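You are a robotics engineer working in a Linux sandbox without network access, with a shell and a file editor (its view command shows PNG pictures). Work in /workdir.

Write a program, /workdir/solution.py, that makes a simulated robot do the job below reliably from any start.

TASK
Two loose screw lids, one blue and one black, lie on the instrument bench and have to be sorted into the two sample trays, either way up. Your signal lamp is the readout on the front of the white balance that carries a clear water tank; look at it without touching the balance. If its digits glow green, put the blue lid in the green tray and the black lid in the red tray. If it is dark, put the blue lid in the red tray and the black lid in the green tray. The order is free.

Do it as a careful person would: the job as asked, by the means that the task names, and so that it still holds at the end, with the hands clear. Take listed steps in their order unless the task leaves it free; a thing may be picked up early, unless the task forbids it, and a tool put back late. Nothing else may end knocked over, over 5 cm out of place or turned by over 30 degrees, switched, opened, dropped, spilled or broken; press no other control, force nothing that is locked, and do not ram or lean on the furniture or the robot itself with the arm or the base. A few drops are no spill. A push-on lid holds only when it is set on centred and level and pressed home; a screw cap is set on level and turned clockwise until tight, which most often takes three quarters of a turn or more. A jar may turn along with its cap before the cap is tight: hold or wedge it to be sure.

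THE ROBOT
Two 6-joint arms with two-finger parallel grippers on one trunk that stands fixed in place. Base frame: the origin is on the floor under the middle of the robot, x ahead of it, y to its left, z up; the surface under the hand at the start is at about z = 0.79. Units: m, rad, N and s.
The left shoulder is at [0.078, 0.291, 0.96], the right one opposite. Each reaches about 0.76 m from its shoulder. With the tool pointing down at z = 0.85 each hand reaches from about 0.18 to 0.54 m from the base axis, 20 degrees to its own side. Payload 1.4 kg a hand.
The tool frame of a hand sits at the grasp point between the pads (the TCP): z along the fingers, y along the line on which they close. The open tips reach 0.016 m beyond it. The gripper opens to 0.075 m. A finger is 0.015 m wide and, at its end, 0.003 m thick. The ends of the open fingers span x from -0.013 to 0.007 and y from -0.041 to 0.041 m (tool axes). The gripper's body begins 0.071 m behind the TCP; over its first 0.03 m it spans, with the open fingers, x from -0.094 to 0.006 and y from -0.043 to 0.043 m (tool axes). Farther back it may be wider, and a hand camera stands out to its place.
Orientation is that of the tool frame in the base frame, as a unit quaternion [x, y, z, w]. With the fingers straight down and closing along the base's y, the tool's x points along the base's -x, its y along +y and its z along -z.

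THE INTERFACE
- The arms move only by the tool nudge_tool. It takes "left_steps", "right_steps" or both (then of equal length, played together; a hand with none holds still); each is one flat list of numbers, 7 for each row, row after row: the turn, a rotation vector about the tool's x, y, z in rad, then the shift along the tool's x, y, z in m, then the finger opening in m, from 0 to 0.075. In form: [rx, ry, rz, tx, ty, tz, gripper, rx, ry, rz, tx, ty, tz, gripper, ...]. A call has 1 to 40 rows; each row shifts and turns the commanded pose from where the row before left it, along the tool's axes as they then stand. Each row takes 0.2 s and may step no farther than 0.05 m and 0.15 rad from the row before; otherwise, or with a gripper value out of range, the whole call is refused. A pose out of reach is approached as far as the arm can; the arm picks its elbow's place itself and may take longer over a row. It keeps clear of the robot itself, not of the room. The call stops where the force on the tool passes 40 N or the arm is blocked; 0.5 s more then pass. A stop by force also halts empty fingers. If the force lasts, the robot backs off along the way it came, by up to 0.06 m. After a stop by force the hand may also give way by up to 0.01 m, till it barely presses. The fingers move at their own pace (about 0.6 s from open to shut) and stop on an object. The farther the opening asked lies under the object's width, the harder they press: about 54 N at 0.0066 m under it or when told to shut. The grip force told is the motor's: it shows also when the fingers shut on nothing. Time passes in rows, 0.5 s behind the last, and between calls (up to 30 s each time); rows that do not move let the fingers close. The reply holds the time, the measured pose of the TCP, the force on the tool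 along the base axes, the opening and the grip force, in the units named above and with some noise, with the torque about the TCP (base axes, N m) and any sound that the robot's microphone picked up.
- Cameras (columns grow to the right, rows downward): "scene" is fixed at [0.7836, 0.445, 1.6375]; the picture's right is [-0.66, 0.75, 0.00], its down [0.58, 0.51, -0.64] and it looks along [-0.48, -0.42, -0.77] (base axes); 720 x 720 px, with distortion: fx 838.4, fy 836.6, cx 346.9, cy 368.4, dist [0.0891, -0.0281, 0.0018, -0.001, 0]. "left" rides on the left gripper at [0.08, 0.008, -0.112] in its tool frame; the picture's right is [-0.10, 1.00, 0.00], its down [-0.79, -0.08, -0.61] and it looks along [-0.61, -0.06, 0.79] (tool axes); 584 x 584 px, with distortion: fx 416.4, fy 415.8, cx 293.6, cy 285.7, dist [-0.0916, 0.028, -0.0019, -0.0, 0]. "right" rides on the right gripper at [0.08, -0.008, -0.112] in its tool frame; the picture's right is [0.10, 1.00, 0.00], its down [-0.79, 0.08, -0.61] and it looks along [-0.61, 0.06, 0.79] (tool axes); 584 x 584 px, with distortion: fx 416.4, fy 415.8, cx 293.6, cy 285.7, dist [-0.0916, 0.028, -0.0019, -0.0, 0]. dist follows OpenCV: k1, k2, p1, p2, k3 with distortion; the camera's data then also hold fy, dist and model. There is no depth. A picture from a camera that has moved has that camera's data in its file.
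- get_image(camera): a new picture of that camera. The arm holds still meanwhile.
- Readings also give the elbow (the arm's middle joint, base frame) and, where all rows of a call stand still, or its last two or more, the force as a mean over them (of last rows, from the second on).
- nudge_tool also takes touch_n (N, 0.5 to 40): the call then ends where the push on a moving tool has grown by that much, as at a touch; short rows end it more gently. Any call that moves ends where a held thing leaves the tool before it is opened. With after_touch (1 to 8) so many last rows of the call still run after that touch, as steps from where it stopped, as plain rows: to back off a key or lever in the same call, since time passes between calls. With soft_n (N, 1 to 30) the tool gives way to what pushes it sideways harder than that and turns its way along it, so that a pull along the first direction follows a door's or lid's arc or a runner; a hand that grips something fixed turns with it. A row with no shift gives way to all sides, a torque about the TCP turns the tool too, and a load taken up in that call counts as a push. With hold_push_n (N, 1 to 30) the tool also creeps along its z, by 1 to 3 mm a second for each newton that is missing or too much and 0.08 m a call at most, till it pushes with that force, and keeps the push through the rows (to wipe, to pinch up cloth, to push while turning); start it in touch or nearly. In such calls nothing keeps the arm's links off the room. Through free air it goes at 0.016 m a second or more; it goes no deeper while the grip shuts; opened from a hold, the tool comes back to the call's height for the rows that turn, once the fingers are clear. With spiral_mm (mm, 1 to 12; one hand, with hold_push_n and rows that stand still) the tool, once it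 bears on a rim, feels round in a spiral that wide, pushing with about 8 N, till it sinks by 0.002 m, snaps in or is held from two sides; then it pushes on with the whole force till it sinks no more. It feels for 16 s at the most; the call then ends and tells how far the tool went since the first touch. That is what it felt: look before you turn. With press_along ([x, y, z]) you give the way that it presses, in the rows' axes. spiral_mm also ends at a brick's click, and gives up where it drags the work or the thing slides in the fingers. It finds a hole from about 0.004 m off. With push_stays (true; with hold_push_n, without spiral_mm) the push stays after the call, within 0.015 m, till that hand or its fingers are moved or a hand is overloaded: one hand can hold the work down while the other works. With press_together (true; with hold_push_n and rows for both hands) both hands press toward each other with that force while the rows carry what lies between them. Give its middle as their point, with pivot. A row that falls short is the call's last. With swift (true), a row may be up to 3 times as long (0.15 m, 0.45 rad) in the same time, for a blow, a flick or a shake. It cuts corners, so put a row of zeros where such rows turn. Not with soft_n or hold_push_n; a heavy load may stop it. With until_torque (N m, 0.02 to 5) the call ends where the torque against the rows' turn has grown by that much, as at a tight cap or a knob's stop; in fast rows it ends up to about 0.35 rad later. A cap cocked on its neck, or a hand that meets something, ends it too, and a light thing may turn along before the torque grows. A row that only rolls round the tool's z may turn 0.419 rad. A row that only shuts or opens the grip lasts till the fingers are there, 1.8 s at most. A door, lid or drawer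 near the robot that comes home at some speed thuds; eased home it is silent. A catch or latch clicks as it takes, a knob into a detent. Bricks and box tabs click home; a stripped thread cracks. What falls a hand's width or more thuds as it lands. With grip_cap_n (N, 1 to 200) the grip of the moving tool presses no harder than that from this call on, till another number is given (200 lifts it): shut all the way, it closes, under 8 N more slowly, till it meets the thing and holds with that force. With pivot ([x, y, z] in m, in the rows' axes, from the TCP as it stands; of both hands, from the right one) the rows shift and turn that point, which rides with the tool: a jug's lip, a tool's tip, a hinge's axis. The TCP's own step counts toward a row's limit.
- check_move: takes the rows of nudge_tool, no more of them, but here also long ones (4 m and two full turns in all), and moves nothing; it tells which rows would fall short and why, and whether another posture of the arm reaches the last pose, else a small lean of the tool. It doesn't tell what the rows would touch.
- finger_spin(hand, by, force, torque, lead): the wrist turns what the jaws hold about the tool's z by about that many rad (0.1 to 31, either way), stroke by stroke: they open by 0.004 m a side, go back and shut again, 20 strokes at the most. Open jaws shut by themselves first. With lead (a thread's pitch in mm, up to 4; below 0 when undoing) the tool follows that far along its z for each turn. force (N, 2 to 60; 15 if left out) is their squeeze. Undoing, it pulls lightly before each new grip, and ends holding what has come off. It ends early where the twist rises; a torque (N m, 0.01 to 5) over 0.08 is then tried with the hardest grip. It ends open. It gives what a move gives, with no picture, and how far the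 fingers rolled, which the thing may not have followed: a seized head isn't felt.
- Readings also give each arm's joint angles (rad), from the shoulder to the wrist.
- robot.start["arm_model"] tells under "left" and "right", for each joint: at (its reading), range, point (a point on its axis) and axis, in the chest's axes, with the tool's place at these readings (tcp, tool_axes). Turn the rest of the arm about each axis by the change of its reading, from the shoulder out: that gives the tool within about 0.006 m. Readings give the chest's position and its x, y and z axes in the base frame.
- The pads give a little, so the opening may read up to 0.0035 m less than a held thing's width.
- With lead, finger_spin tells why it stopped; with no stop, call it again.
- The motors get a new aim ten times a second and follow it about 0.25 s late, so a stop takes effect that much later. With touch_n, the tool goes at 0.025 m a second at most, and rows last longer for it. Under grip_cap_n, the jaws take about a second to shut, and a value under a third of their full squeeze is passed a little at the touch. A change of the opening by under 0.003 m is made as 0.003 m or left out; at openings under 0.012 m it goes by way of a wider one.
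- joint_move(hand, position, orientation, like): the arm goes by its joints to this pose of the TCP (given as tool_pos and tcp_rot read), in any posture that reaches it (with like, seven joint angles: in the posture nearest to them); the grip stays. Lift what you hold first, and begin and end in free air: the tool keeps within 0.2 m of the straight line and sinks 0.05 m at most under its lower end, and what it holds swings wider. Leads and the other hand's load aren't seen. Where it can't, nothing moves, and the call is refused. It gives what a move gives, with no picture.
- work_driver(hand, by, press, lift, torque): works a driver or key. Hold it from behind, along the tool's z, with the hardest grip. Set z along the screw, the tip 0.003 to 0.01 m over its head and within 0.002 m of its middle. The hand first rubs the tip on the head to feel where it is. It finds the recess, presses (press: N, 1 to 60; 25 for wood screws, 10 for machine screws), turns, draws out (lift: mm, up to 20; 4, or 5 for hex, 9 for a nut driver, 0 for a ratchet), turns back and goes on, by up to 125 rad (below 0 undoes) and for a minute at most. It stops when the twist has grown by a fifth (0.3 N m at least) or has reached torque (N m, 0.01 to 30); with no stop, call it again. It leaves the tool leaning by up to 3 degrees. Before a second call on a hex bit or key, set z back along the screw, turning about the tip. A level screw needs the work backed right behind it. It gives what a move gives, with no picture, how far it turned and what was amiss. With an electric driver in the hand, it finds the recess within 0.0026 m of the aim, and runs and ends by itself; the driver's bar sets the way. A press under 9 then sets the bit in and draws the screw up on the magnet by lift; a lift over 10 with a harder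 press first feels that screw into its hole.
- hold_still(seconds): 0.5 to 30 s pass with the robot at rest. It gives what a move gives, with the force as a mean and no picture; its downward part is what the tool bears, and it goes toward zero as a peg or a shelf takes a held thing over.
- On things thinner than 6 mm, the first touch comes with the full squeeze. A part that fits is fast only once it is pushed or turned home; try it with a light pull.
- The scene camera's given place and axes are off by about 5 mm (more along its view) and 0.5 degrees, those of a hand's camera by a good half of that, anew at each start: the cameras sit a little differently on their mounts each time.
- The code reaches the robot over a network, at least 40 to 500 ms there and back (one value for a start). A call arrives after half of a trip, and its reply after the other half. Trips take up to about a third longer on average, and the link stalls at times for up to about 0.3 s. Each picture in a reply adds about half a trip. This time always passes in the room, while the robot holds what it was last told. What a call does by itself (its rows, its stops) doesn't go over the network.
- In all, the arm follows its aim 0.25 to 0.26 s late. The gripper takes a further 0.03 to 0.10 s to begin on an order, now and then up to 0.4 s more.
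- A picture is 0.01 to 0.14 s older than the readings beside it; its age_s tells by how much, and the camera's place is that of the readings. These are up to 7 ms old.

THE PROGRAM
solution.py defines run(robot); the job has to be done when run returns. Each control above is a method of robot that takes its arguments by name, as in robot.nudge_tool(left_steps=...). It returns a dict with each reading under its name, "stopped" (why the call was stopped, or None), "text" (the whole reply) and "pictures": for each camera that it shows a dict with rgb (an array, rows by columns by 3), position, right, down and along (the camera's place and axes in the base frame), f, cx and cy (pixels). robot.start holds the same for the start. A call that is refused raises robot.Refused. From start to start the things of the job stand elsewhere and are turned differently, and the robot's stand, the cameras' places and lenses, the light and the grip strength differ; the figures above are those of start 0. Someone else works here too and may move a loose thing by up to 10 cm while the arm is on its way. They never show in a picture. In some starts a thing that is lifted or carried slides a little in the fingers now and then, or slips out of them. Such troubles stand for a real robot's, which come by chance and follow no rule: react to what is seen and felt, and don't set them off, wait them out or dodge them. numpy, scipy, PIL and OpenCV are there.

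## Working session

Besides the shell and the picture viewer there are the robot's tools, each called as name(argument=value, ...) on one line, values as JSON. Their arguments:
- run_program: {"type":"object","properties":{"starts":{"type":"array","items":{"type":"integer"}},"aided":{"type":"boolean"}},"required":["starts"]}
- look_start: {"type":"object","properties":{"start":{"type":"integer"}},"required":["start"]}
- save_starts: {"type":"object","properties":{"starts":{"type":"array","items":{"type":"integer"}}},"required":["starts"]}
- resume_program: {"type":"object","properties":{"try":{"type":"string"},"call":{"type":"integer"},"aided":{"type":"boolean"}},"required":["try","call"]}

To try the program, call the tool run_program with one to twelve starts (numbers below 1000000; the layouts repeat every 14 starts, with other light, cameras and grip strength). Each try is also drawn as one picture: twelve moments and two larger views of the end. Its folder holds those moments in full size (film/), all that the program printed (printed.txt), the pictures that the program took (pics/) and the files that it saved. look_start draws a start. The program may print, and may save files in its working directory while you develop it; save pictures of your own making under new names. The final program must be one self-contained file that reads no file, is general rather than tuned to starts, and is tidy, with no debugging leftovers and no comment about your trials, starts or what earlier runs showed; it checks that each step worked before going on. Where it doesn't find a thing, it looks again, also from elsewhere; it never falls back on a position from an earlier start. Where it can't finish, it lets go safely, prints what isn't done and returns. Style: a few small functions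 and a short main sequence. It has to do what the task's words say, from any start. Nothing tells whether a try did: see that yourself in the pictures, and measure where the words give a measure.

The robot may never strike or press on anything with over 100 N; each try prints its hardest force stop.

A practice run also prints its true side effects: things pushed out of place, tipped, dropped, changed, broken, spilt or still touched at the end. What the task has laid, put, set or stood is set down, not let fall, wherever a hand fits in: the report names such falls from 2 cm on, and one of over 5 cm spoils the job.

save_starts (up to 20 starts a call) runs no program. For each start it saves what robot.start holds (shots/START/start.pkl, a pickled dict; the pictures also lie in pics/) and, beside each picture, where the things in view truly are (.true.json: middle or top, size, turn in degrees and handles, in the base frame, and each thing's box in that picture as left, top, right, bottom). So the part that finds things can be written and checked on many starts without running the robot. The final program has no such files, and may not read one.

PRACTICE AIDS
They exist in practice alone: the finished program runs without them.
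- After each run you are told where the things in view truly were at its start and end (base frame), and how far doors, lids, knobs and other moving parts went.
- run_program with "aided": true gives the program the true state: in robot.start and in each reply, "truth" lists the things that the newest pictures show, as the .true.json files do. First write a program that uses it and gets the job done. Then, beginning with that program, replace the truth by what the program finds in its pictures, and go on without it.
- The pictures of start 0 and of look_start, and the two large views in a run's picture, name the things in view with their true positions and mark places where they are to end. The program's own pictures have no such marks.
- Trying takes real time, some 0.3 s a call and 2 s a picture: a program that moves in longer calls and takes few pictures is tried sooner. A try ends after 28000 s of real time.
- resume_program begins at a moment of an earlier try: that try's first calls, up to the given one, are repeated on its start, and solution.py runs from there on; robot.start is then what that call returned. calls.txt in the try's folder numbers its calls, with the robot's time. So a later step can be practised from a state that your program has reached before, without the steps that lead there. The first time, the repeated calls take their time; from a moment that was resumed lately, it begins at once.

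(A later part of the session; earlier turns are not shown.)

run_program(starts=[300,301,302,303,304,305,306])

```text
start 300: the program ran to its end; ended at 117 s after 75 calls; force stops 0; side effects: none; picture: runs/028_start300/film.png
truly, at the start (base frame, m): cap middle [0.45, -0.07, 0.803], turned -90.0 degrees; tray pass top [0.663, -0.012, 0.794], turned 128.0 degrees; lid middle [0.44, 0.06, 0.798], turned -90.0 degrees; tray hold top [0.467, 0.277, 0.794], turned -116.0 degrees; sample tray middle [0.467, 0.277, 0.807], turned -116.0 degrees; density balance power button middle [0.586, -0.262, 0.839], slid to -0.0 (shut 0.0, open 0.003); density balance zero button middle [0.586, -0.288, 0.839], slid to -0.0 (shut 0.0, open 0.003); density balance enter button middle [0.586, -0.318, 0.839], slid to -0.0 (shut 0.0, open 0.003); cleaner bottle middle [0.655, 0.358, 0.874], turned -88.0 degrees; fifth instrument bench drawer middle [0.471, 0.145, 0.619], slid to 0.0 (shut 0.0, open 0.36); sample tray middle [0.663, -0.012, 0.807], turned 128.0 degrees; hard rubber durometer power button middle [0.6, 0.482, 0.837], slid to -0.0 (shut 0.0, open 0.003); sixth instrument bench drawer middle [0.471, -0.265, 0.619], slid to 0.0 (shut 0.0, open 0.36); hard rubber durometer lever middle [0.636, 0.48, 1.097], turned to 0.5 degrees (shut 0.0, open 70.0); water tank middle [0.71, -0.24, 0.897], turned -90.0 degrees; density balance middle [0.695, -0.24, 0.893], turned -90.0 degrees
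truly, at the end (base frame, m): cap middle [0.654, -0.006, 0.807], turned -95.0 degrees; tray pass top [0.663, -0.012, 0.794], turned 128.0 degrees; lid middle [0.488, 0.272, 0.802], turned -63.0 degrees; tray hold top [0.468, 0.277, 0.794], turned -116.0 degrees; sample tray middle [0.468, 0.277, 0.807], turned -116.0 degrees; density balance enter button middle [0.586, -0.318, 0.839], slid to -0.0 (shut 0.0, open 0.003); density balance zero button middle [0.586, -0.288, 0.839], slid to -0.0 (shut 0.0, open 0.003); density balance power button middle [0.586, -0.262, 0.839], slid to -0.0 (shut 0.0, open 0.003); hard rubber durometer lever middle [0.636, 0.48, 1.097], turned to 0.5 degrees (shut 0.0, open 70.0); cleaner bottle middle [0.655, 0.358, 0.874], turned -88.0 degrees; hard rubber durometer head middle [0.615, 0.54, 1.13], slid to 0.0003 (shut 0.0, open 0.036); sixth instrument bench drawer middle [0.471, -0.265, 0.619], slid to 0.0 (shut 0.0, open 0.36)
truly, parts that move: density balance power button slides from 0 (shut) to 3 (open) mm: -0 at the start, -0 to -0 on the way, -0 at the end; density balance zero button slides from 0 (shut) to 3 (open) mm: -0 at the start, -0 to -0 on the way, -0 at the end; density balance enter button slides from 0 (shut) to 3 (open) mm: -0 at the start, -0 to -0 on the way, -0 at the end; fifth instrument bench drawer slides from 0 (shut) to 360 (open) mm: 0 at the start, 0 to 0 on the way, 0 at the end; hard rubber durometer power button slides from 0 (shut) to 3 (open) mm: -0 at the start, -0 to -0 on the way, -0 at the end; sixth instrument bench drawer slides from 0 (shut) to 360 (open) mm: 0 at the start, 0 to 0 on the way, 0 at the end; hard rubber durometer lever turns from 0 (shut) to 70 (open) degrees: 0.5 at the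 start, 0.5 to 0.5 on the way, 0.5 at the end; hard rubber durometer head slides from 0 (shut) to 36 (open) mm: 0.3 at the start, 0.3 to 0.3 on the way, 0.3 at the end
The readout glows.
The blue lid is in the green tray.
The black lid is in the red tray.

start 301: the program ran to its end; ended at 109 s after 77 calls; force stops 0; side effects: none; picture: runs/028_start301/film.png
truly, at the start (base frame, m): cap middle [0.4, -0.12, 0.803], turned -90.0 degrees; tray pass top [0.608, -0.078, 0.794], turned -16.0 degrees; lid middle [0.39, 0.01, 0.798], turned -90.0 degrees; tray hold top [0.5, 0.156, 0.794], turned -116.0 degrees; density balance enter button middle [0.536, -0.368, 0.839], slid to -0.0 (shut 0.0, open 0.003); density balance zero button middle [0.536, -0.338, 0.839], slid to -0.0 (shut 0.0, open 0.003); sample tray middle [0.5, 0.156, 0.807], turned -116.0 degrees; density balance power button middle [0.536, -0.312, 0.839], slid to -0.0 (shut 0.0, open 0.003); sixth instrument bench drawer middle [0.421, -0.315, 0.619], slid to 0.0 (shut 0.0, open 0.36); fifth instrument bench drawer middle [0.421, 0.095, 0.619], slid to 0.0 (shut 0.0, open 0.36); water tank middle [0.66, -0.29, 0.897], turned -90.0 degrees
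truly, at the end (base frame, m): cap middle [0.612, -0.06, 0.807], turned -95.0 degrees; tray pass top [0.608, -0.078, 0.794], turned -16.0 degrees; lid middle [0.527, 0.166, 0.802], turned -65.0 degrees; tray hold top [0.503, 0.162, 0.794], turned -116.0 degrees; density balance power button middle [0.536, -0.312, 0.839], slid to -0.0 (shut 0.0, open 0.003); density balance zero button middle [0.536, -0.338, 0.839], slid to -0.0 (shut 0.0, open 0.003); density balance enter button middle [0.536, -0.368, 0.839], slid to -0.0 (shut 0.0, open 0.003); sample tray middle [0.503, 0.162, 0.807], turned -116.0 degrees; hard rubber durometer lever middle [0.586, 0.43, 1.097], turned to 0.5 degrees (shut 0.0, open 70.0); hard rubber durometer power button middle [0.55, 0.432, 0.837], slid to -0.0 (shut 0.0, open 0.003); hard rubber durometer head middle [0.565, 0.49, 1.13], slid to 0.0003 (shut 0.0, open 0.036); cleaner bottle middle [0.61, 0.352, 0.874], turned -8.0 degrees; water tank middle [0.66, -0.29, 0.897], turned -90.0 degrees; hard rubber durometer middle [0.6, 0.49, 0.955], turned -90.0 degrees; density balance middle [0.645, -0.29, 0.893], turned -90.0 degrees; sixth instrument bench drawer middle [0.421, -0.315, 0.619], slid to 0.0 (shut 0.0, open 0.36)
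truly, parts that move: density balance enter button slides from 0 (shut) to 3 (open) mm: -0 at the start, -0 to -0 on the way, -0 at the end; density balance zero button slides from 0 (shut) to 3 (open) mm: -0 at the start, -0 to -0 on the way, -0 at the end; density balance power button slides from 0 (shut) to 3 (open) mm: -0 at the start, -0 to -0 on the way, -0 at the end; sixth instrument bench drawer slides from 0 (shut) to 360 (open) mm: 0 at the start, 0 to 0 on the way, 0 at the end; fifth instrument bench drawer slides from 0 (shut) to 360 (open) mm: 0 at the start, 0 to 0 on the way, 0 at the end; hard rubber durometer power button slides from 0 (shut) to 3 (open) mm: -0 at the start, -0 to -0 on the way, -0 at the end; hard rubber durometer lever turns from 0 (shut) to 70 (open) degrees: 0.5 at the start, 0.5 to 0.5 on the way, 0.5 at the end; hard rubber durometer head slides from 0 (shut) to 36 (open) mm: 0.3 at the start, 0.3 to 0.3 on the way, 0.3 at the end
The readout glows.
The blue lid is in the green tray.
The black lid is in the red tray.

start 302: the program ran to its end; ended at 100 s after 82 calls; force stops 0; side effects: none; picture: runs/028_start302/film.png
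truly, at the start (base frame, m): cap middle [0.4, -0.12, 0.803], turned -90.0 degrees; tray pass top [0.663, -0.03, 0.794], turned 156.0 degrees; lid middle [0.39, 0.01, 0.798], turned -90.0 degrees; tray hold top [0.41, 0.182, 0.794], turned 94.0 degrees; sample tray middle [0.41, 0.182, 0.807], turned 94.0 degrees; cleaner bottle middle [0.577, 0.236, 0.874], turned 46.0 degrees; density balance power button middle [0.536, -0.312, 0.839], slid to -0.0 (shut 0.0, open 0.003); density balance zero button middle [0.536, -0.338, 0.839], slid to -0.0 (shut 0.0, open 0.003); density balance enter button middle [0.536, -0.368, 0.839], slid to -0.0 (shut 0.0, open 0.003); fifth instrument bench drawer middle [0.421, 0.095, 0.619], slid to 0.0 (shut 0.0, open 0.36); sample tray middle [0.663, -0.03, 0.807], turned 156.0 degrees; water tank middle [0.66, -0.29, 0.897], turned -90.0 degrees; hard rubber durometer power button middle [0.55, 0.432, 0.837], slid to -0.0 (shut 0.0, open 0.003); density balance middle [0.645, -0.29, 0.893], turned -90.0 degrees; hard rubber durometer lever middle [0.586, 0.43, 1.097], turned to 0.5 degrees (shut 0.0, open 70.0); sixth instrument bench drawer middle [0.421, -0.315, 0.619], slid to 0.0 (shut 0.0, open 0.36)
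truly, at the end (base frame, m): cap middle [0.654, -0.013, 0.807], turned -77.0 degrees; tray pass top [0.666, -0.029, 0.794], turned 156.0 degrees; lid middle [0.418, 0.184, 0.802], turned -67.0 degrees; tray hold top [0.413, 0.181, 0.794], turned 94.0 degrees; sample tray middle [0.413, 0.181, 0.807], turned 94.0 degrees; density balance power button middle [0.536, -0.312, 0.839], slid to -0.0 (shut 0.0, open 0.003); density balance zero button middle [0.536, -0.338, 0.839], slid to -0.0 (shut 0.0, open 0.003); density balance enter button middle [0.536, -0.368, 0.839], slid to -0.0 (shut 0.0, open 0.003); hard rubber durometer lever middle [0.586, 0.43, 1.097], turned to 0.5 degrees (shut 0.0, open 70.0); cleaner bottle middle [0.577, 0.236, 0.874], turned 46.0 degrees; hard rubber durometer power button middle [0.55, 0.432, 0.837], slid to -0.0 (shut 0.0, open 0.003); hard rubber durometer head middle [0.565, 0.49, 1.13], slid to 0.0003 (shut 0.0, open 0.036); water tank middle [0.66, -0.29, 0.897], turned -90.0 degrees; hard rubber durometer middle [0.6, 0.49, 0.955], turned -90.0 degrees; sixth instrument bench drawer middle [0.421, -0.315, 0.619], slid to 0.0 (shut 0.0, open 0.36); density balance middle [0.645, -0.29, 0.893], turned -90.0 degrees
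truly, parts that move: density balance power button slides from 0 (shut) to 3 (open) mm: -0 at the start, -0 to -0 on the way, -0 at the end; density balance zero button slides from 0 (shut) to 3 (open) mm: -0 at the start, -0 to -0 on the way, -0 at the end; density balance enter button slides from 0 (shut) to 3 (open) mm: -0 at the start, -0 to -0 on the way, -0 at the end; fifth instrument bench drawer slides from 0 (shut) to 360 (open) mm: 0 at the start, 0 to 0 on the way, 0 at the end; hard rubber durometer power button slides from 0 (shut) to 3 (open) mm: -0 at the start, -0 to -0 on the way, -0 at the end; hard rubber durometer lever turns from 0 (shut) to 70 (open) degrees: 0.5 at the start, 0.5 to 0.5 on the way, 0.5 at the end; sixth instrument bench drawer slides from 0 (shut) to 360 (open) mm: 0 at the start, 0 to 0 on the way, 0 at the end; hard rubber durometer head slides from 0 (shut) to 36 (open) mm: 0.3 at the start, 0.3 to 0.3 on the way, 0.3 at the end
The readout glows.
The blue lid is in the green tray.
The black lid is in the red tray.

start 303: the program ran to its end; ended at 147 s after 79 calls; force stops 0; side effects: none; picture: runs/028_start303/film.png
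truly, at the start (base frame, m): cap middle [0.4, -0.17, 0.803], turned -90.0 degrees; tray pass top [0.636, -0.078, 0.794], turned -12.0 degrees; lid middle [0.39, -0.04, 0.798], turned -90.0 degrees; tray hold top [0.373, 0.102, 0.794], turned 69.0 degrees; sample tray middle [0.373, 0.102, 0.807], turned 69.0 degrees; density balance power button middle [0.536, -0.362, 0.839], slid to -0.0 (shut 0.0, open 0.003); density balance zero button middle [0.536, -0.388, 0.839], slid to -0.0 (shut 0.0, open 0.003); cleaner bottle middle [0.589, 0.183, 0.874], turned 29.0 degrees; sample tray middle [0.636, -0.078, 0.807], turned -12.0 degrees; density balance enter button middle [0.536, -0.418, 0.839], slid to -0.0 (shut 0.0, open 0.003); fifth instrument bench drawer middle [0.421, 0.045, 0.619], slid to 0.0 (shut 0.0, open 0.36); water tank middle [0.66, -0.34, 0.897], turned -90.0 degrees; density balance middle [0.645, -0.34, 0.893], turned -90.0 degrees; sixth instrument bench drawer middle [0.421, -0.365, 0.619], slid to 0.0 (shut 0.0, open 0.36)
truly, at the end (base frame, m): cap middle [0.661, -0.043, 0.807], turned -73.0 degrees; tray pass top [0.642, -0.075, 0.794], turned -13.0 degrees; lid middle [0.368, 0.097, 0.802], turned -44.0 degrees; tray hold top [0.373, 0.102, 0.794], turned 69.0 degrees; sample tray middle [0.373, 0.102, 0.807], turned 69.0 degrees; density balance power button middle [0.536, -0.362, 0.839], slid to -0.0 (shut 0.0, open 0.003); density balance zero button middle [0.536, -0.388, 0.839], slid to -0.0 (shut 0.0, open 0.003); hard rubber durometer lever middle [0.586, 0.38, 1.097], turned to 0.5 degrees (shut 0.0, open 70.0); density balance enter button middle [0.536, -0.418, 0.839], slid to -0.0 (shut 0.0, open 0.003); hard rubber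 durometer power button middle [0.55, 0.382, 0.837], slid to -0.0 (shut 0.0, open 0.003); hard rubber durometer head middle [0.565, 0.44, 1.13], slid to 0.0003 (shut 0.0, open 0.036); cleaner bottle middle [0.589, 0.183, 0.874], turned 29.0 degrees; hard rubber durometer middle [0.6, 0.44, 0.955], turned -90.0 degrees; water tank middle [0.66, -0.34, 0.897], turned -90.0 degrees; density balance middle [0.645, -0.34, 0.893], turned -90.0 degrees; sixth instrument bench drawer middle [0.421, -0.365, 0.619], slid to 0.0 (shut 0.0, open 0.36)
truly, parts that move: density balance power button slides from 0 (shut) to 3 (open) mm: -0 at the start, -0 to -0 on the way, -0 at the end; density balance zero button slides from 0 (shut) to 3 (open) mm: -0 at the start, -0 to -0 on the way, -0 at the end; density balance enter button slides from 0 (shut) to 3 (open) mm: -0 at the start, -0 to -0 on the way, -0 at the end; fifth instrument bench drawer slides from 0 (shut) to 360 (open) mm: 0 at the start, 0 to 0 on the way, 0 at the end; sixth instrument bench drawer slides from 0 (shut) to 360 (open) mm: 0 at the start, 0 to 0 on the way, 0 at the end; hard rubber durometer lever turns from 0 (shut) to 70 (open) degrees: 0.5 at the start, 0.5 to 0.5 on the way, 0.5 at the end; hard rubber durometer head slides from 0 (shut) to 36 (open) mm: 0.3 at the start, 0.3 to 0.3 on the way, 0.3 at the end; hard rubber durometer power button slides from 0 (shut) to 3 (open) mm: -0 at the start, -0 to -0 on the way, -0 at the end
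The readout glows.
The blue lid is in the green tray.
The black lid is in the red tray.

start 304: the program ran to its end; ended at 128 s after 78 calls; force stops 0; side effects: none; picture: runs/028_start304/film.png
truly, at the start (base frame, m): cap middle [0.4, -0.17, 0.803], turned -90.0 degrees; tray pass top [0.585, -0.085, 0.794], turned -115.0 degrees; lid middle [0.39, -0.04, 0.798], turned -90.0 degrees; tray hold top [0.37, 0.152, 0.794], turned 43.0 degrees; sample tray middle [0.37, 0.152, 0.807], turned 43.0 degrees; sample tray middle [0.585, -0.085, 0.807], turned -115.0 degrees; density balance power button middle [0.536, -0.362, 0.839], slid to -0.0 (shut 0.0, open 0.003); density balance zero button middle [0.536, -0.388, 0.839], slid to -0.0 (shut 0.0, open 0.003); fifth instrument bench drawer middle [0.421, 0.045, 0.619], slid to 0.0 (shut 0.0, open 0.36); density balance enter button middle [0.536, -0.418, 0.839], slid to -0.0 (shut 0.0, open 0.003); water tank middle [0.66, -0.34, 0.897], turned -90.0 degrees; gauge block middle [0.68, 0.19, 0.795], turned -90.0 degrees; density balance middle [0.645, -0.34, 0.893], turned -90.0 degrees; cleaner bottle middle [0.684, 0.281, 0.874], turned 22.0 degrees; sixth instrument bench drawer middle [0.421, -0.365, 0.619], slid to 0.0 (shut 0.0, open 0.36)
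truly, at the end (base frame, m): cap middle [0.602, -0.087, 0.807], turned -104.0 degrees; tray pass top [0.59, -0.077, 0.794], turned -115.0 degrees; lid middle [0.369, 0.148, 0.802], turned -70.0 degrees; tray hold top [0.369, 0.146, 0.794], turned 44.0 degrees; sample tray middle [0.369, 0.146, 0.807], turned 44.0 degrees; density balance power button middle [0.536, -0.362, 0.839], slid to -0.0 (shut 0.0, open 0.003); density balance zero button middle [0.536, -0.388, 0.839], slid to -0.0 (shut 0.0, open 0.003); hard rubber durometer lever middle [0.586, 0.38, 1.097], turned to 0.5 degrees (shut 0.0, open 70.0); density balance enter button middle [0.536, -0.418, 0.839], slid to -0.0 (shut 0.0, open 0.003); hard rubber durometer head middle [0.565, 0.44, 1.13], slid to 0.0003 (shut 0.0, open 0.036); hard rubber durometer power button middle [0.55, 0.382, 0.837], slid to -0.0 (shut 0.0, open 0.003); hard rubber durometer middle [0.6, 0.44, 0.955], turned -90.0 degrees; water tank middle [0.66, -0.34, 0.897], turned -90.0 degrees; sixth instrument bench drawer middle [0.421, -0.365, 0.619], slid to 0.0 (shut 0.0, open 0.36); density balance middle [0.645, -0.34, 0.893], turned -90.0 degrees; cleaner bottle middle [0.684, 0.281, 0.874], turned 22.0 degrees
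truly, parts that move: density balance power button slides from 0 (shut) to 3 (open) mm: -0 at the start, -0 to -0 on the way, -0 at the end; density balance zero button slides from 0 (shut) to 3 (open) mm: -0 at the start, -0 to -0 on the way, -0 at the end; fifth instrument bench drawer slides from 0 (shut) to 360 (open) mm: 0 at the start, 0 to 0 on the way, 0 at the end; density balance enter button slides from 0 (shut) to 3 (open) mm: -0 at the start, -0 to -0 on the way, -0 at the end; sixth instrument bench drawer slides from 0 (shut) to 360 (open) mm: 0 at the start, 0 to 0 on the way, 0 at the end; hard rubber durometer head slides from 0 (shut) to 36 (open) mm: 0.3 at the start, 0.3 to 0.3 on the way, 0.3 at the end; hard rubber durometer lever turns from 0 (shut) to 70 (open) degrees: 0.5 at the start, 0.5 to 0.5 on the way, 0.5 at the end; hard rubber durometer power button slides from 0 (shut) to 3 (open) mm: -0 at the start, -0 to -0 on the way, -0 at the end
The readout glows.
The blue lid is in the green tray.
The black lid is in the red tray.

start 305: the program ran to its end; ended at 129 s after 77 calls; force stops 0; side effects: none; picture: runs/028_start305/film.png
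truly, at the start (base frame, m): cap middle [0.4, -0.12, 0.803], turned -90.0 degrees; tray pass top [0.694, 0.005, 0.794], turned -10.0 degrees; lid middle [0.39, 0.01, 0.798], turned -90.0 degrees; tray hold top [0.53, 0.182, 0.794], turned -5.0 degrees; cleaner bottle middle [0.521, 0.327, 0.874], turned 27.0 degrees; sample tray middle [0.53, 0.182, 0.807], turned -5.0 degrees; density balance enter button middle [0.536, -0.368, 0.839], slid to -0.0 (shut 0.0, open 0.003); density balance zero button middle [0.536, -0.338, 0.839], slid to -0.0 (shut 0.0, open 0.003); hard rubber durometer power button middle [0.55, 0.432, 0.837], slid to -0.0 (shut 0.0, open 0.003); density balance power button middle [0.536, -0.312, 0.839], slid to -0.0 (shut 0.0, open 0.003); gauge block middle [0.68, 0.24, 0.795], turned -90.0 degrees; hard rubber durometer middle [0.6, 0.49, 0.955], turned -90.0 degrees; sample tray middle [0.694, 0.005, 0.807], turned -10.0 degrees; water tank middle [0.66, -0.29, 0.897], turned -90.0 degrees; sixth instrument bench drawer middle [0.421, -0.315, 0.619], slid to 0.0 (shut 0.0, open 0.36)
truly, at the end (base frame, m): cap middle [0.653, 0.008, 0.807], turned -55.0 degrees; tray pass top [0.696, 0.004, 0.794], turned -10.0 degrees; lid middle [0.554, 0.184, 0.802], turned -61.0 degrees; tray hold top [0.53, 0.182, 0.794], turned -5.0 degrees; cleaner bottle middle [0.521, 0.327, 0.874], turned 27.0 degrees; density balance power button middle [0.536, -0.312, 0.839], slid to -0.0 (shut 0.0, open 0.003); density balance zero button middle [0.536, -0.338, 0.839], slid to -0.0 (shut 0.0, open 0.003); density balance enter button middle [0.536, -0.368, 0.839], slid to -0.0 (shut 0.0, open 0.003); hard rubber durometer lever middle [0.586, 0.43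, 1.097], turned to 0.5 degrees (shut 0.0, open 70.0); hard rubber durometer power button middle [0.55, 0.432, 0.837], slid to -0.0 (shut 0.0, open 0.003); sample tray middle [0.53, 0.182, 0.807], turned -5.0 degrees; hard rubber durometer head middle [0.565, 0.49, 1.13], slid to 0.0003 (shut 0.0, open 0.036); water tank middle [0.66, -0.29, 0.897], turned -90.0 degrees; hard rubber durometer middle [0.6, 0.49, 0.955], turned -90.0 degrees; density balance middle [0.645, -0.29, 0.893], turned -90.0 degrees; sixth instrument bench drawer middle [0.421, -0.315, 0.619], slid to 0.0 (shut 0.0, open 0.36)
truly, parts that move: density balance enter button slides from 0 (shut) to 3 (open) mm: -0 at the start, -0 to -0 on the way, -0 at the end; density balance zero button slides from 0 (shut) to 3 (open) mm: -0 at the start, -0 to -0 on the way, -0 at the end; hard rubber durometer power button slides from 0 (shut) to 3 (open) mm: -0 at the start, -0 to -0 on the way, -0 at the end; density balance power button slides from 0 (shut) to 3 (open) mm: -0 at the start, -0 to -0 on the way, -0 at the end; sixth instrument bench drawer slides from 0 (shut) to 360 (open) mm: 0 at the start, 0 to 0 on the way, 0 at the end; hard rubber durometer lever turns from 0 (shut) to 70 (open) degrees: 0.5 at the start, 0.5 to 0.5 on the way, 0.5 at the end; hard rubber durometer head slides from 0 (shut) to 36 (open) mm: 0.3 at the start, 0.3 to 0.3 on the way, 0.3 at the end; fifth instrument bench drawer slides from 0 (shut) to 360 (open) mm: 0 at the start, 0 to 0 on the way, 0 at the end
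The readout glows.
The blue lid is in the green tray.
The black lid is in the red tray.

start 306: the program ran to its end; ended at 162 s after 94 calls; force stops 0; side effects: none; picture: runs/028_start306/film.png
truly, at the start (base frame, m): cap middle [0.35, -0.12, 0.803], turned -90.0 degrees; tray pass top [0.57, 0.003, 0.794], turned 169.0 degrees; lid middle [0.34, 0.01, 0.798], turned -90.0 degrees; tray hold top [0.409, 0.216, 0.794], turned -38.0 degrees; sample tray middle [0.409, 0.216, 0.807], turned -38.0 degrees; density balance power button middle [0.486, -0.312, 0.839], slid to -0.0 (shut 0.0, open 0.003); density balance zero button middle [0.486, -0.338, 0.839], slid to -0.0 (shut 0.0, open 0.003); sample tray middle [0.57, 0.003, 0.807], turned 169.0 degrees; water tank middle [0.61, -0.29, 0.897], turned -90.0 degrees; cleaner bottle middle [0.605, 0.334, 0.874], turned -114.0 degrees; density balance middle [0.595, -0.29, 0.893], turned -90.0 degrees; gauge block middle [0.63, 0.24, 0.795], turned -90.0 degrees; hard rubber durometer middle [0.55, 0.49, 0.955], turned -90.0 degrees
truly, at the end (base frame, m): cap middle [0.571, 0.005, 0.807], turned -75.0 degrees; tray pass top [0.569, 0.003, 0.794], turned 169.0 degrees; lid middle [0.412, 0.198, 0.802], turned -45.0 degrees; tray hold top [0.409, 0.209, 0.794], turned -38.0 degrees; sample tray middle [0.409, 0.209, 0.807], turned -38.0 degrees; density balance power button middle [0.486, -0.312, 0.839], slid to -0.0 (shut 0.0, open 0.003); density balance zero button middle [0.486, -0.338, 0.839], slid to -0.0 (shut 0.0, open 0.003); density balance enter button middle [0.486, -0.368, 0.839], slid to -0.0 (shut 0.0, open 0.003); hard rubber durometer lever middle [0.536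, 0.43, 1.097], turned to 0.5 degrees (shut 0.0, open 70.0); hard rubber durometer power button middle [0.5, 0.432, 0.837], slid to -0.0 (shut 0.0, open 0.003); hard rubber durometer head middle [0.515, 0.49, 1.13], slid to 0.0003 (shut 0.0, open 0.036); water tank middle [0.61, -0.29, 0.897], turned -90.0 degrees; cleaner bottle middle [0.605, 0.334, 0.874], turned -114.0 degrees; hard rubber durometer middle [0.55, 0.49, 0.955], turned -90.0 degrees; density balance middle [0.595, -0.29, 0.893], turned -90.0 degrees; gauge block middle [0.63, 0.24, 0.795], turned -90.0 degrees
truly, parts that move: density balance power button slides from 0 (shut) to 3 (open) mm: -0 at the start, -0 to -0 on the way, -0 at the end; density balance zero button slides from 0 (shut) to 3 (open) mm: -0 at the start, -0 to -0 on the way, -0 at the end; density balance enter button slides from 0 (shut) to 3 (open) mm: -0 at the start, -0 to -0 on the way, -0 at the end; hard rubber durometer lever turns from 0 (shut) to 70 (open) degrees: 0.5 at the start, 0.5 to 0.5 on the way, 0.5 at the end; hard rubber durometer power button slides from 0 (shut) to 3 (open) mm: -0 at the start, -0 to -0 on the way, -0 at the end; hard rubber durometer head slides from 0 (shut) to 36 (open) mm: 0.3 at the start, 0.3 to 0.3 on the way, 0.3 at the end; hard rubber durometer zero button slides from 0 (shut) to 3 (open) mm: -0 at the start, -0 to -0 on the way, -0 at the end; fifth instrument bench drawer slides from 0 (shut) to 360 (open) mm: 0 at the start, 0 to 0 on the way, 0 at the end
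The readout glows.
The blue lid is in the green tray.
The black lid is in the red tray.
```

run_program(starts=[307,308,309,310,311,312,313])

```text
start 307: the program ran to its end; ended at 111 s after 83 calls; force stops 0; side effects: none; picture: runs/029_start307/film.png
truly, at the start (base frame, m): cap middle [0.45, -0.12, 0.803], turned -90.0 degrees; tray pass top [0.667, -0.035, 0.794], turned 174.0 degrees; lid middle [0.44, 0.01, 0.798], turned -90.0 degrees; tray hold top [0.394, 0.159, 0.794], turned 56.0 degrees; sample tray middle [0.394, 0.159, 0.807], turned 56.0 degrees; cleaner bottle middle [0.583, 0.328, 0.874], turned -9.0 degrees; density balance power button middle [0.586, -0.312, 0.839], slid to -0.0 (shut 0.0, open 0.003); density balance zero button middle [0.586, -0.338, 0.839], slid to -0.0 (shut 0.0, open 0.003); density balance enter button middle [0.586, -0.368, 0.839], slid to -0.0 (shut 0.0, open 0.003); fifth instrument bench drawer middle [0.471, 0.095, 0.619], slid to 0.0 (shut 0.0, open 0.36); hard rubber durometer power button middle [0.6, 0.432, 0.837], slid to -0.0 (shut 0.0, open 0.003)
truly, at the end (base frame, m): cap middle [0.662, -0.032, 0.807], turned -92.0 degrees; tray pass top [0.669, -0.034, 0.794], turned 174.0 degrees; lid middle [0.396, 0.154, 0.802], turned -75.0 degrees; tray hold top [0.392, 0.153, 0.794], turned 57.0 degrees; sample tray middle [0.392, 0.153, 0.807], turned 57.0 degrees; cleaner bottle middle [0.583, 0.328, 0.874], turned -9.0 degrees; density balance power button middle [0.586, -0.312, 0.839], slid to -0.0 (shut 0.0, open 0.003); density balance zero button middle [0.586, -0.338, 0.839], slid to -0.0 (shut 0.0, open 0.003); density balance enter button middle [0.586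, -0.368, 0.839], slid to -0.0 (shut 0.0, open 0.003); hard rubber durometer lever middle [0.636, 0.43, 1.097], turned to 0.5 degrees (shut 0.0, open 70.0); hard rubber durometer power button middle [0.6, 0.432, 0.837], slid to -0.0 (shut 0.0, open 0.003); hard rubber durometer head middle [0.615, 0.49, 1.13], slid to 0.0003 (shut 0.0, open 0.036); sixth instrument bench drawer middle [0.471, -0.315, 0.619], slid to 0.0 (shut 0.0, open 0.36); hard rubber durometer middle [0.65, 0.49, 0.955], turned -90.0 degrees; water tank middle [0.71, -0.29, 0.897], turned -90.0 degrees
truly, parts that move: density balance power button slides from 0 (shut) to 3 (open) mm: -0 at the start, -0 to -0 on the way, -0 at the end; density balance zero button slides from 0 (shut) to 3 (open) mm: -0 at the start, -0 to -0 on the way, -0 at the end; density balance enter button slides from 0 (shut) to 3 (open) mm: -0 at the start, -0 to -0 on the way, -0 at the end; fifth instrument bench drawer slides from 0 (shut) to 360 (open) mm: 0 at the start, 0 to 0 on the way, 0 at the end; hard rubber durometer power button slides from 0 (shut) to 3 (open) mm: -0 at the start, -0 to -0 on the way, -0 at the end; hard rubber durometer lever turns from 0 (shut) to 70 (open) degrees: 0.5 at the start, 0.5 to 0.5 on the way, 0.5 at the end; hard rubber durometer head slides from 0 (shut) to 36 (open) mm: 0.3 at the start, 0.3 to 0.3 on the way, 0.3 at the end; sixth instrument bench drawer slides from 0 (shut) to 360 (open) mm: 0 at the start, 0 to 0 on the way, 0 at the end
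The readout glows.
The blue lid is in the green tray.
The black lid is in the red tray.

start 308: the program ran to its end; ended at 125 s after 73 calls; force stops 0; side effects: none; picture: runs/029_start308/film.png
truly, at the start (base frame, m): cap middle [0.4, -0.07, 0.803], turned -90.0 degrees; tray pass top [0.599, 0.042, 0.794], turned -71.0 degrees; lid middle [0.39, 0.06, 0.798], turned -90.0 degrees; tray hold top [0.403, 0.312, 0.794], turned 82.0 degrees; sample tray middle [0.403, 0.312, 0.807], turned 82.0 degrees; cleaner bottle middle [0.578, 0.258, 0.874], turned 26.0 degrees; density balance enter button middle [0.536, -0.318, 0.839], slid to -0.0 (shut 0.0, open 0.003); density balance zero button middle [0.536, -0.288, 0.839], slid to -0.0 (shut 0.0, open 0.003); density balance power button middle [0.536, -0.262, 0.839], slid to -0.0 (shut 0.0, open 0.003); sample tray middle [0.599, 0.042, 0.807], turned -71.0 degrees; fifth instrument bench drawer middle [0.421, 0.145, 0.619], slid to 0.0 (shut 0.0, open 0.36); hard rubber durometer lever middle [0.586, 0.48, 1.097], turned to 0.5 degrees (shut 0.0, open 70.0); sixth instrument bench drawer middle [0.421, -0.265, 0.619], slid to 0.0 (shut 0.0, open 0.36); water tank middle [0.66, -0.24, 0.897], turned -90.0 degrees; density balance middle [0.645, -0.24, 0.893], turned -90.0 degrees; hard rubber durometer middle [0.6, 0.54, 0.955], turned -90.0 degrees
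truly, at the end (base frame, m): cap middle [0.633, 0.053, 0.807], turned -51.0 degrees; tray pass top [0.599, 0.042, 0.794], turned -71.0 degrees; lid middle [0.407, 0.315, 0.802], turned -50.0 degrees; tray hold top [0.403, 0.312, 0.794], turned 82.0 degrees; sample tray middle [0.403, 0.312, 0.807], turned 82.0 degrees; density balance enter button middle [0.536, -0.318, 0.839], slid to -0.0 (shut 0.0, open 0.003); density balance zero button middle [0.536, -0.288, 0.839], slid to -0.0 (shut 0.0, open 0.003); density balance power button middle [0.536, -0.262, 0.839], slid to -0.0 (shut 0.0, open 0.003); cleaner bottle middle [0.578, 0.258, 0.874], turned 26.0 degrees; hard rubber durometer lever middle [0.586, 0.48, 1.097], turned to 0.5 degrees (shut 0.0, open 70.0); hard rubber durometer power button middle [0.55, 0.482, 0.837], slid to -0.0 (shut 0.0, open 0.003); hard rubber durometer head middle [0.565, 0.54, 1.13], slid to 0.0003 (shut 0.0, open 0.036); water tank middle [0.66, -0.24, 0.897], turned -90.0 degrees; sixth instrument bench drawer middle [0.421, -0.265, 0.619], slid to 0.0 (shut 0.0, open 0.36); hard rubber durometer middle [0.6, 0.54, 0.955], turned -90.0 degrees; density balance middle [0.645, -0.24, 0.893], turned -90.0 degrees
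truly, parts that move: density balance enter button slides from 0 (shut) to 3 (open) mm: -0 at the start, -0 to -0 on the way, -0 at the end; density balance zero button slides from 0 (shut) to 3 (open) mm: -0 at the start, -0 to -0 on the way, -0 at the end; density balance power button slides from 0 (shut) to 3 (open) mm: -0 at the start, -0 to -0 on the way, -0 at the end; fifth instrument bench drawer slides from 0 (shut) to 360 (open) mm: 0 at the start, 0 to 0 on the way, 0 at the end; hard rubber durometer lever turns from 0 (shut) to 70 (open) degrees: 0.5 at the start, 0.5 to 0.5 on the way, 0.5 at the end; sixth instrument bench drawer slides from 0 (shut) to 360 (open) mm: 0 at the start, 0 to 0 on the way, 0 at the end; hard rubber durometer power button slides from 0 (shut) to 3 (open) mm: -0 at the start, -0 to -0 on the way, -0 at the end; hard rubber durometer head slides from 0 (shut) to 36 (open) mm: 0.3 at the start, 0.3 to 0.3 on the way, 0.3 at the end
The readout glows.
The blue lid is in the green tray.
The black lid is in the red tray.

start 309: the program ran to its end; ended at 112 s after 82 calls; force stops 0; side effects: none; picture: runs/029_start309/film.png
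truly, at the start (base frame, m): cap middle [0.35, -0.12, 0.803], turned -90.0 degrees; tray pass top [0.581, -0.082, 0.794], turned 166.0 degrees; lid middle [0.34, 0.01, 0.798], turned -90.0 degrees; tray hold top [0.477, 0.125, 0.794], turned 117.0 degrees; sample tray middle [0.477, 0.125, 0.807], turned 117.0 degrees; cleaner bottle middle [0.435, 0.31, 0.874], turned 108.0 degrees; density balance power button middle [0.486, -0.312, 0.839], slid to -0.0 (shut 0.0, open 0.003); density balance zero button middle [0.486, -0.338, 0.839], slid to -0.0 (shut 0.0, open 0.003); density balance enter button middle [0.486, -0.368, 0.839], slid to -0.0 (shut 0.0, open 0.003); water tank middle [0.61, -0.29, 0.897], turned -90.0 degrees; sample tray middle [0.581, -0.082, 0.807], turned 166.0 degrees; density balance middle [0.595, -0.29, 0.893], turned -90.0 degrees; hard rubber durometer power button middle [0.5, 0.432, 0.837], slid to -0.0 (shut 0.0, open 0.003); gauge block middle [0.63, 0.24, 0.795], turned -90.0 degrees; hard rubber durometer lever middle [0.536, 0.43, 1.097], turned to 0.5 degrees (shut 0.0, open 70.0); hard rubber durometer head middle [0.515, 0.49, 1.13], slid to 0.0003 (shut 0.0, open 0.036)
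truly, at the end (base frame, m): cap middle [0.571, -0.068, 0.807], turned -99.0 degrees; tray pass top [0.581, -0.082, 0.794], turned 166.0 degrees; lid middle [0.473, 0.136, 0.802], turned -52.0 degrees; tray hold top [0.479, 0.131, 0.794], turned 117.0 degrees; cleaner bottle middle [0.435, 0.31, 0.874], turned 108.0 degrees; density balance power button middle [0.486, -0.312, 0.839], slid to -0.0 (shut 0.0, open 0.003); density balance zero button middle [0.486, -0.338, 0.839], slid to -0.0 (shut 0.0, open 0.003); density balance enter button middle [0.486, -0.368, 0.839], slid to -0.0 (shut 0.0, open 0.003); hard rubber durometer lever middle [0.536, 0.43, 1.097], turned to 0.5 degrees (shut 0.0, open 70.0); hard rubber durometer power button middle [0.5, 0.432, 0.837], slid to -0.0 (shut 0.0, open 0.003); hard rubber durometer head middle [0.515, 0.49, 1.13], slid to 0.0003 (shut 0.0, open 0.036); sample tray middle [0.479, 0.131, 0.807], turned 117.0 degrees; water tank middle [0.61, -0.29, 0.897], turned -90.0 degrees; hard rubber durometer middle [0.55, 0.49, 0.955], turned -90.0 degrees; density balance middle [0.595, -0.29, 0.893], turned -90.0 degrees; hard rubber durometer zero button middle [0.5, 0.548, 0.838], slid to -0.0 (shut 0.0, open 0.003)
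truly, parts that move: density balance power button slides from 0 (shut) to 3 (open) mm: -0 at the start, -0 to -0 on the way, -0 at the end; density balance zero button slides from 0 (shut) to 3 (open) mm: -0 at the start, -0 to -0 on the way, -0 at the end; density balance enter button slides from 0 (shut) to 3 (open) mm: -0 at the start, -0 to -0 on the way, -0 at the end; hard rubber durometer power button slides from 0 (shut) to 3 (open) mm: -0 at the start, -0 to -0 on the way, -0 at the end; hard rubber durometer lever turns from 0 (shut) to 70 (open) degrees: 0.5 at the start, 0.5 to 0.5 on the way, 0.5 at the end; hard rubber durometer head slides from 0 (shut) to 36 (open) mm: 0.3 at the start, 0.3 to 0.3 on the way, 0.3 at the end; hard rubber durometer zero button slides from 0 (shut) to 3 (open) mm: -0 at the start, -0 to -0 on the way, -0 at the end; sixth instrument bench drawer slides from 0 (shut) to 360 (open) mm: 0 at the start, 0 to 0 on the way, 0 at the end
The readout glows.
The blue lid is in the green tray.
The black lid is in the red tray.

start 310: the program ran to its end; ended at 110 s after 73 calls; force stops 0; side effects: none; picture: runs/029_start310/film.png
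truly, at the start (base frame, m): cap middle [0.4, -0.12, 0.803], turned -90.0 degrees; tray pass top [0.63, -0.035, 0.794], turned 100.0 degrees; lid middle [0.39, 0.01, 0.798], turned -90.0 degrees; tray hold top [0.363, 0.219, 0.794], turned 18.0 degrees; sample tray middle [0.363, 0.219, 0.807], turned 18.0 degrees; density balance power button middle [0.536, -0.312, 0.839], slid to -0.0 (shut 0.0, open 0.003); density balance zero button middle [0.536, -0.338, 0.839], slid to -0.0 (shut 0.0, open 0.003); cleaner bottle middle [0.568, 0.335, 0.874], turned 146.0 degrees; density balance enter button middle [0.536, -0.368, 0.839], slid to -0.0 (shut 0.0, open 0.003); sample tray middle [0.63, -0.035, 0.807], turned 100.0 degrees; fifth instrument bench drawer middle [0.421, 0.095, 0.619], slid to 0.0 (shut 0.0, open 0.36); water tank middle [0.66, -0.29, 0.897], turned -90.0 degrees; density balance middle [0.645, -0.29, 0.893], turned -90.0 degrees; hard rubber durometer lever middle [0.586, 0.43, 1.097], turned to 0.5 degrees (shut 0.0, open 70.0); gauge block middle [0.68, 0.24, 0.795], turned -90.0 degrees
truly, at the end (base frame, m): cap middle [0.633, -0.034, 0.807], turned -93.0 degrees; tray pass top [0.63, -0.035, 0.794], turned 100.0 degrees; lid middle [0.366, 0.211, 0.802], turned -77.0 degrees; tray hold top [0.362, 0.212, 0.794], turned 18.0 degrees; sample tray middle [0.362, 0.212, 0.807], turned 18.0 degrees; density balance power button middle [0.536, -0.312, 0.839], slid to -0.0 (shut 0.0, open 0.003); density balance zero button middle [0.536, -0.338, 0.839], slid to -0.0 (shut 0.0, open 0.003); density balance enter button middle [0.536, -0.368, 0.839], slid to -0.0 (shut 0.0, open 0.003); cleaner bottle middle [0.568, 0.335, 0.874], turned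 146.0 degrees; hard rubber durometer lever middle [0.586, 0.43, 1.097], turned to 0.5 degrees (shut 0.0, open 70.0); hard rubber durometer power button middle [0.55, 0.432, 0.837], slid to -0.0 (shut 0.0, open 0.003); hard rubber durometer head middle [0.565, 0.49, 1.13], slid to 0.0003 (shut 0.0, open 0.036); water tank middle [0.66, -0.29, 0.897], turned -90.0 degrees; hard rubber durometer middle [0.6, 0.49, 0.955], turned -90.0 degrees; density balance middle [0.645, -0.29, 0.893], turned -90.0 degrees; sixth instrument bench drawer middle [0.421, -0.315, 0.619], slid to 0.0 (shut 0.0, open 0.36)
truly, parts that move: density balance power button slides from 0 (shut) to 3 (open) mm: -0 at the start, -0 to -0 on the way, -0 at the end; density balance zero button slides from 0 (shut) to 3 (open) mm: -0 at the start, -0 to -0 on the way, -0 at the end; density balance enter button slides from 0 (shut) to 3 (open) mm: -0 at the start, -0 to -0 on the way, -0 at the end; fifth instrument bench drawer slides from 0 (shut) to 360 (open) mm: 0 at the start, 0 to 0 on the way, 0 at the end; hard rubber durometer lever turns from 0 (shut) to 70 (open) degrees: 0.5 at the start, 0.5 to 0.5 on the way, 0.5 at the end; hard rubber durometer power button slides from 0 (shut) to 3 (open) mm: -0 at the start, -0 to -0 on the way, -0 at the end; hard rubber durometer head slides from 0 (shut) to 36 (open) mm: 0.3 at the start, 0.3 to 0.3 on the way, 0.3 at the end; sixth instrument bench drawer slides from 0 (shut) to 360 (open) mm: 0 at the start, 0 to 0 on the way, 0 at the end
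The readout glows.
The blue lid is in the green tray.
The black lid is in the red tray.

start 311: the program ran to its end; ended at 112 s after 85 calls; force stops 0; side effects: none; picture: runs/029_start311/film.png
truly, at the start (base frame, m): cap middle [0.35, -0.07, 0.803], turned -90.0 degrees; tray pass top [0.602, -0.004, 0.794], turned 10.0 degrees; lid middle [0.34, 0.06, 0.798], turned -90.0 degrees; tray hold top [0.446, 0.196, 0.794], turned -145.0 degrees; sample tray middle [0.446, 0.196, 0.807], turned -145.0 degrees; density balance power button middle [0.486, -0.262, 0.839], slid to -0.0 (shut 0.0, open 0.003); cleaner bottle middle [0.48, 0.389, 0.874], turned -73.0 degrees; density balance zero button middle [0.486, -0.288, 0.839], slid to -0.0 (shut 0.0, open 0.003); density balance enter button middle [0.486, -0.318, 0.839], slid to -0.0 (shut 0.0, open 0.003); sample tray middle [0.602, -0.004, 0.807], turned 10.0 degrees; water tank middle [0.61, -0.24, 0.897], turned -90.0 degrees; fifth instrument bench drawer middle [0.371, 0.145, 0.619], slid to 0.0 (shut 0.0, open 0.36); density balance middle [0.595, -0.24, 0.893], turned -90.0 degrees; gauge block middle [0.63, 0.29, 0.795], turned -90.0 degrees; sixth instrument bench drawer middle [0.371, -0.265, 0.619], slid to 0.0 (shut 0.0, open 0.36)
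truly, at the end (base frame, m): cap middle [0.599, -0.012, 0.807], turned -74.0 degrees; tray pass top [0.603, -0.004, 0.794], turned 9.0 degrees; lid middle [0.449, 0.203, 0.802], turned -77.0 degrees; tray hold top [0.446, 0.196, 0.794], turned -145.0 degrees; cleaner bottle middle [0.48, 0.389, 0.874], turned -73.0 degrees; density balance enter button middle [0.486, -0.318, 0.839], slid to -0.0 (shut 0.0, open 0.003); density balance zero button middle [0.486, -0.288, 0.839], slid to -0.0 (shut 0.0, open 0.003); density balance power button middle [0.486, -0.262, 0.839], slid to -0.0 (shut 0.0, open 0.003); sample tray middle [0.446, 0.196, 0.807], turned -145.0 degrees; hard rubber durometer lever middle [0.536, 0.48, 1.097], turned to 0.5 degrees (shut 0.0, open 70.0); hard rubber durometer head middle [0.515, 0.54, 1.13], slid to 0.0003 (shut 0.0, open 0.036); water tank middle [0.61, -0.24, 0.897], turned -90.0 degrees; density balance middle [0.595, -0.24, 0.893], turned -90.0 degrees; hard rubber durometer middle [0.55, 0.54, 0.955], turned -90.0 degrees; sixth instrument bench drawer middle [0.371, -0.265, 0.619], slid to 0.0 (shut 0.0, open 0.36); gauge block middle [0.63, 0.29, 0.795], turned -90.0 degrees
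truly, parts that move: density balance power button slides from 0 (shut) to 3 (open) mm: -0 at the start, -0 to -0 on the way, -0 at the end; density balance zero button slides from 0 (shut) to 3 (open) mm: -0 at the start, -0 to -0 on the way, -0 at the end; density balance enter button slides from 0 (shut) to 3 (open) mm: -0 at the start, -0 to -0 on the way, -0 at the end; fifth instrument bench drawer slides from 0 (shut) to 360 (open) mm: 0 at the start, 0 to 0 on the way, 0 at the end; sixth instrument bench drawer slides from 0 (shut) to 360 (open) mm: 0 at the start, 0 to 0 on the way, 0 at the end; hard rubber durometer lever turns from 0 (shut) to 70 (open) degrees: 0.5 at the start, 0.5 to 0.5 on the way, 0.5 at the end; hard rubber durometer head slides from 0 (shut) to 36 (open) mm: 0.3 at the start, 0.3 to 0.3 on the way, 0.3 at the end; hard rubber durometer power button slides from 0 (shut) to 3 (open) mm: -0 at the start, -0 to -0 on the way, -0 at the end
The readout glows.
The blue lid is in the green tray.
The black lid is in the red tray.

start 312: the program ran to its end; ended at 97 s after 71 calls; force stops 0; side effects: none; picture: runs/029_start312/film.png
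truly, at the start (base frame, m): cap middle [0.35, -0.17, 0.803], turned -90.0 degrees; tray pass top [0.643, -0.047, 0.794], turned -57.0 degrees; lid middle [0.34, -0.04, 0.798], turned -90.0 degrees; tray hold top [0.356, 0.234, 0.794], turned 19.0 degrees; sample tray middle [0.356, 0.234, 0.807], turned 19.0 degrees; density balance power button middle [0.486, -0.362, 0.839], slid to -0.0 (shut 0.0, open 0.003); density balance zero button middle [0.486, -0.388, 0.839], slid to -0.0 (shut 0.0, open 0.003); hard rubber durometer power button middle [0.5, 0.382, 0.837], slid to -0.0 (shut 0.0, open 0.003); density balance enter button middle [0.486, -0.418, 0.839], slid to -0.0 (shut 0.0, open 0.003); hard rubber durometer lever middle [0.536, 0.38, 1.097], turned to 0.5 degrees (shut 0.0, open 70.0); water tank middle [0.61, -0.34, 0.897], turned -90.0 degrees; gauge block middle [0.63, 0.19, 0.795], turned -90.0 degrees; cleaner bottle middle [0.628, 0.3, 0.874], turned 9.0 degrees; density balance middle [0.595, -0.34, 0.893], turned -90.0 degrees; hard rubber durometer head middle [0.515, 0.44, 1.13], slid to 0.0003 (shut 0.0, open 0.036); sample tray middle [0.643, -0.047, 0.807], turned -57.0 degrees
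truly, at the end (base frame, m): cap middle [0.653, -0.034, 0.807], turned -91.0 degrees; tray pass top [0.647, -0.045, 0.794], turned -57.0 degrees; lid middle [0.354, 0.235, 0.802], turned -66.0 degrees; tray hold top [0.361, 0.239, 0.794], turned 19.0 degrees; sample tray middle [0.361, 0.239, 0.807], turned 19.0 degrees; hard rubber durometer lever middle [0.536, 0.38, 1.097], turned to 0.5 degrees (shut 0.0, open 70.0); density balance power button middle [0.486, -0.362, 0.839], slid to -0.0 (shut 0.0, open 0.003); density balance zero button middle [0.486, -0.388, 0.839], slid to -0.0 (shut 0.0, open 0.003); hard rubber durometer head middle [0.515, 0.44, 1.13], slid to 0.0003 (shut 0.0, open 0.036); hard rubber durometer power button middle [0.5, 0.382, 0.837], slid to -0.0 (shut 0.0, open 0.003); density balance enter button middle [0.486, -0.418, 0.839], slid to -0.0 (shut 0.0, open 0.003); hard rubber durometer middle [0.55, 0.44, 0.955], turned -90.0 degrees; water tank middle [0.61, -0.34, 0.897], turned -90.0 degrees; density balance middle [0.595, -0.34, 0.893], turned -90.0 degrees; cleaner bottle middle [0.628, 0.3, 0.874], turned 9.0 degrees; gauge block middle [0.63, 0.19, 0.795], turned -90.0 degrees
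truly, parts that move: density balance power button slides from 0 (shut) to 3 (open) mm: -0 at the start, -0 to -0 on the way, -0 at the end; density balance zero button slides from 0 (shut) to 3 (open) mm: -0 at the start, -0 to -0 on the way, -0 at the end; hard rubber durometer power button slides from 0 (shut) to 3 (open) mm: -0 at the start, -0 to -0 on the way, -0 at the end; density balance enter button slides from 0 (shut) to 3 (open) mm: -0 at the start, -0 to -0 on the way, -0 at the end; hard rubber durometer lever turns from 0 (shut) to 70 (open) degrees: 0.5 at the start, 0.5 to 0.5 on the way, 0.5 at the end; hard rubber durometer head slides from 0 (shut) to 36 (open) mm: 0.3 at the start, 0.3 to 0.3 on the way, 0.3 at the end; fifth instrument bench drawer slides from 0 (shut) to 360 (open) mm: 0 at the start, 0 to 0 on the way, 0 at the end
The readout glows.
The blue lid is in the green tray.
The black lid is in the red tray.

start 313: the program ran to its end; ended at 114 s after 89 calls; force stops 0; side effects: none; picture: runs/029_start313/film.png
truly, at the start (base frame, m): cap middle [0.45, -0.12, 0.803], turned -90.0 degrees; tray pass top [0.623, -0.067, 0.794], turned -67.0 degrees; lid middle [0.44, 0.01, 0.798], turned -90.0 degrees; tray hold top [0.59, 0.162, 0.794], turned 173.0 degrees; density balance enter button middle [0.586, -0.368, 0.839], slid to -0.0 (shut 0.0, open 0.003); density balance zero button middle [0.586, -0.338, 0.839], slid to -0.0 (shut 0.0, open 0.003); cleaner bottle middle [0.528, 0.312, 0.874], turned -172.0 degrees; density balance power button middle [0.586, -0.312, 0.839], slid to -0.0 (shut 0.0, open 0.003); sample tray middle [0.59, 0.162, 0.807], turned 173.0 degrees; sixth instrument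 bench drawer middle [0.471, -0.315, 0.619], slid to 0.0 (shut 0.0, open 0.36); fifth instrument bench drawer middle [0.471, 0.095, 0.619], slid to 0.0 (shut 0.0, open 0.36)
truly, at the end (base frame, m): cap middle [0.63, -0.066, 0.807], turned -92.0 degrees; tray pass top [0.624, -0.067, 0.794], turned -67.0 degrees; lid middle [0.564, 0.148, 0.802], turned -51.0 degrees; tray hold top [0.59, 0.162, 0.794], turned 173.0 degrees; cleaner bottle middle [0.528, 0.312, 0.874], turned -172.0 degrees; density balance power button middle [0.586, -0.312, 0.839], slid to -0.0 (shut 0.0, open 0.003); density balance zero button middle [0.586, -0.338, 0.839], slid to -0.0 (shut 0.0, open 0.003); density balance enter button middle [0.586, -0.368, 0.839], slid to -0.0 (shut 0.0, open 0.003); hard rubber durometer lever middle [0.636, 0.43, 1.097], turned to 0.5 degrees (shut 0.0, open 70.0); hard rubber durometer head middle [0.615, 0.49, 1.13], slid to 0.0003 (shut 0.0, open 0.036); sample tray middle [0.59, 0.162, 0.807], turned 173.0 degrees; hard rubber durometer zero button middle [0.6, 0.548, 0.838], slid to -0.0 (shut 0.0, open 0.003); sixth instrument bench drawer middle [0.471, -0.315, 0.619], slid to 0.0 (shut 0.0, open 0.36); hard rubber durometer middle [0.65, 0.49, 0.955], turned -90.0 degrees; water tank middle [0.71, -0.29, 0.897], turned -90.0 degrees
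truly, parts that move: density balance enter button slides from 0 (shut) to 3 (open) mm: -0 at the start, -0 to -0 on the way, -0 at the end; density balance zero button slides from 0 (shut) to 3 (open) mm: -0 at the start, -0 to -0 on the way, -0 at the end; density balance power button slides from 0 (shut) to 3 (open) mm: -0 at the start, -0 to -0 on the way, -0 at the end; sixth instrument bench drawer slides from 0 (shut) to 360 (open) mm: 0 at the start, 0 to 0 on the way, 0 at the end; fifth instrument bench drawer slides from 0 (shut) to 360 (open) mm: 0 at the start, 0 to 0 on the way, 0 at the end; hard rubber durometer lever turns from 0 (shut) to 70 (open) degrees: 0.5 at the start, 0.5 to 0.5 on the way, 0.5 at the end; hard rubber durometer head slides from 0 (shut) to 36 (open) mm: 0.3 at the start, 0.3 to 0.3 on the way, 0.3 at the end; hard rubber durometer zero button slides from 0 (shut) to 3 (open) mm: -0 at the start, -0 to -0 on the way, -0 at the end
The readout glows.
The blue lid is in the green tray.
The black lid is in the red tray.
```

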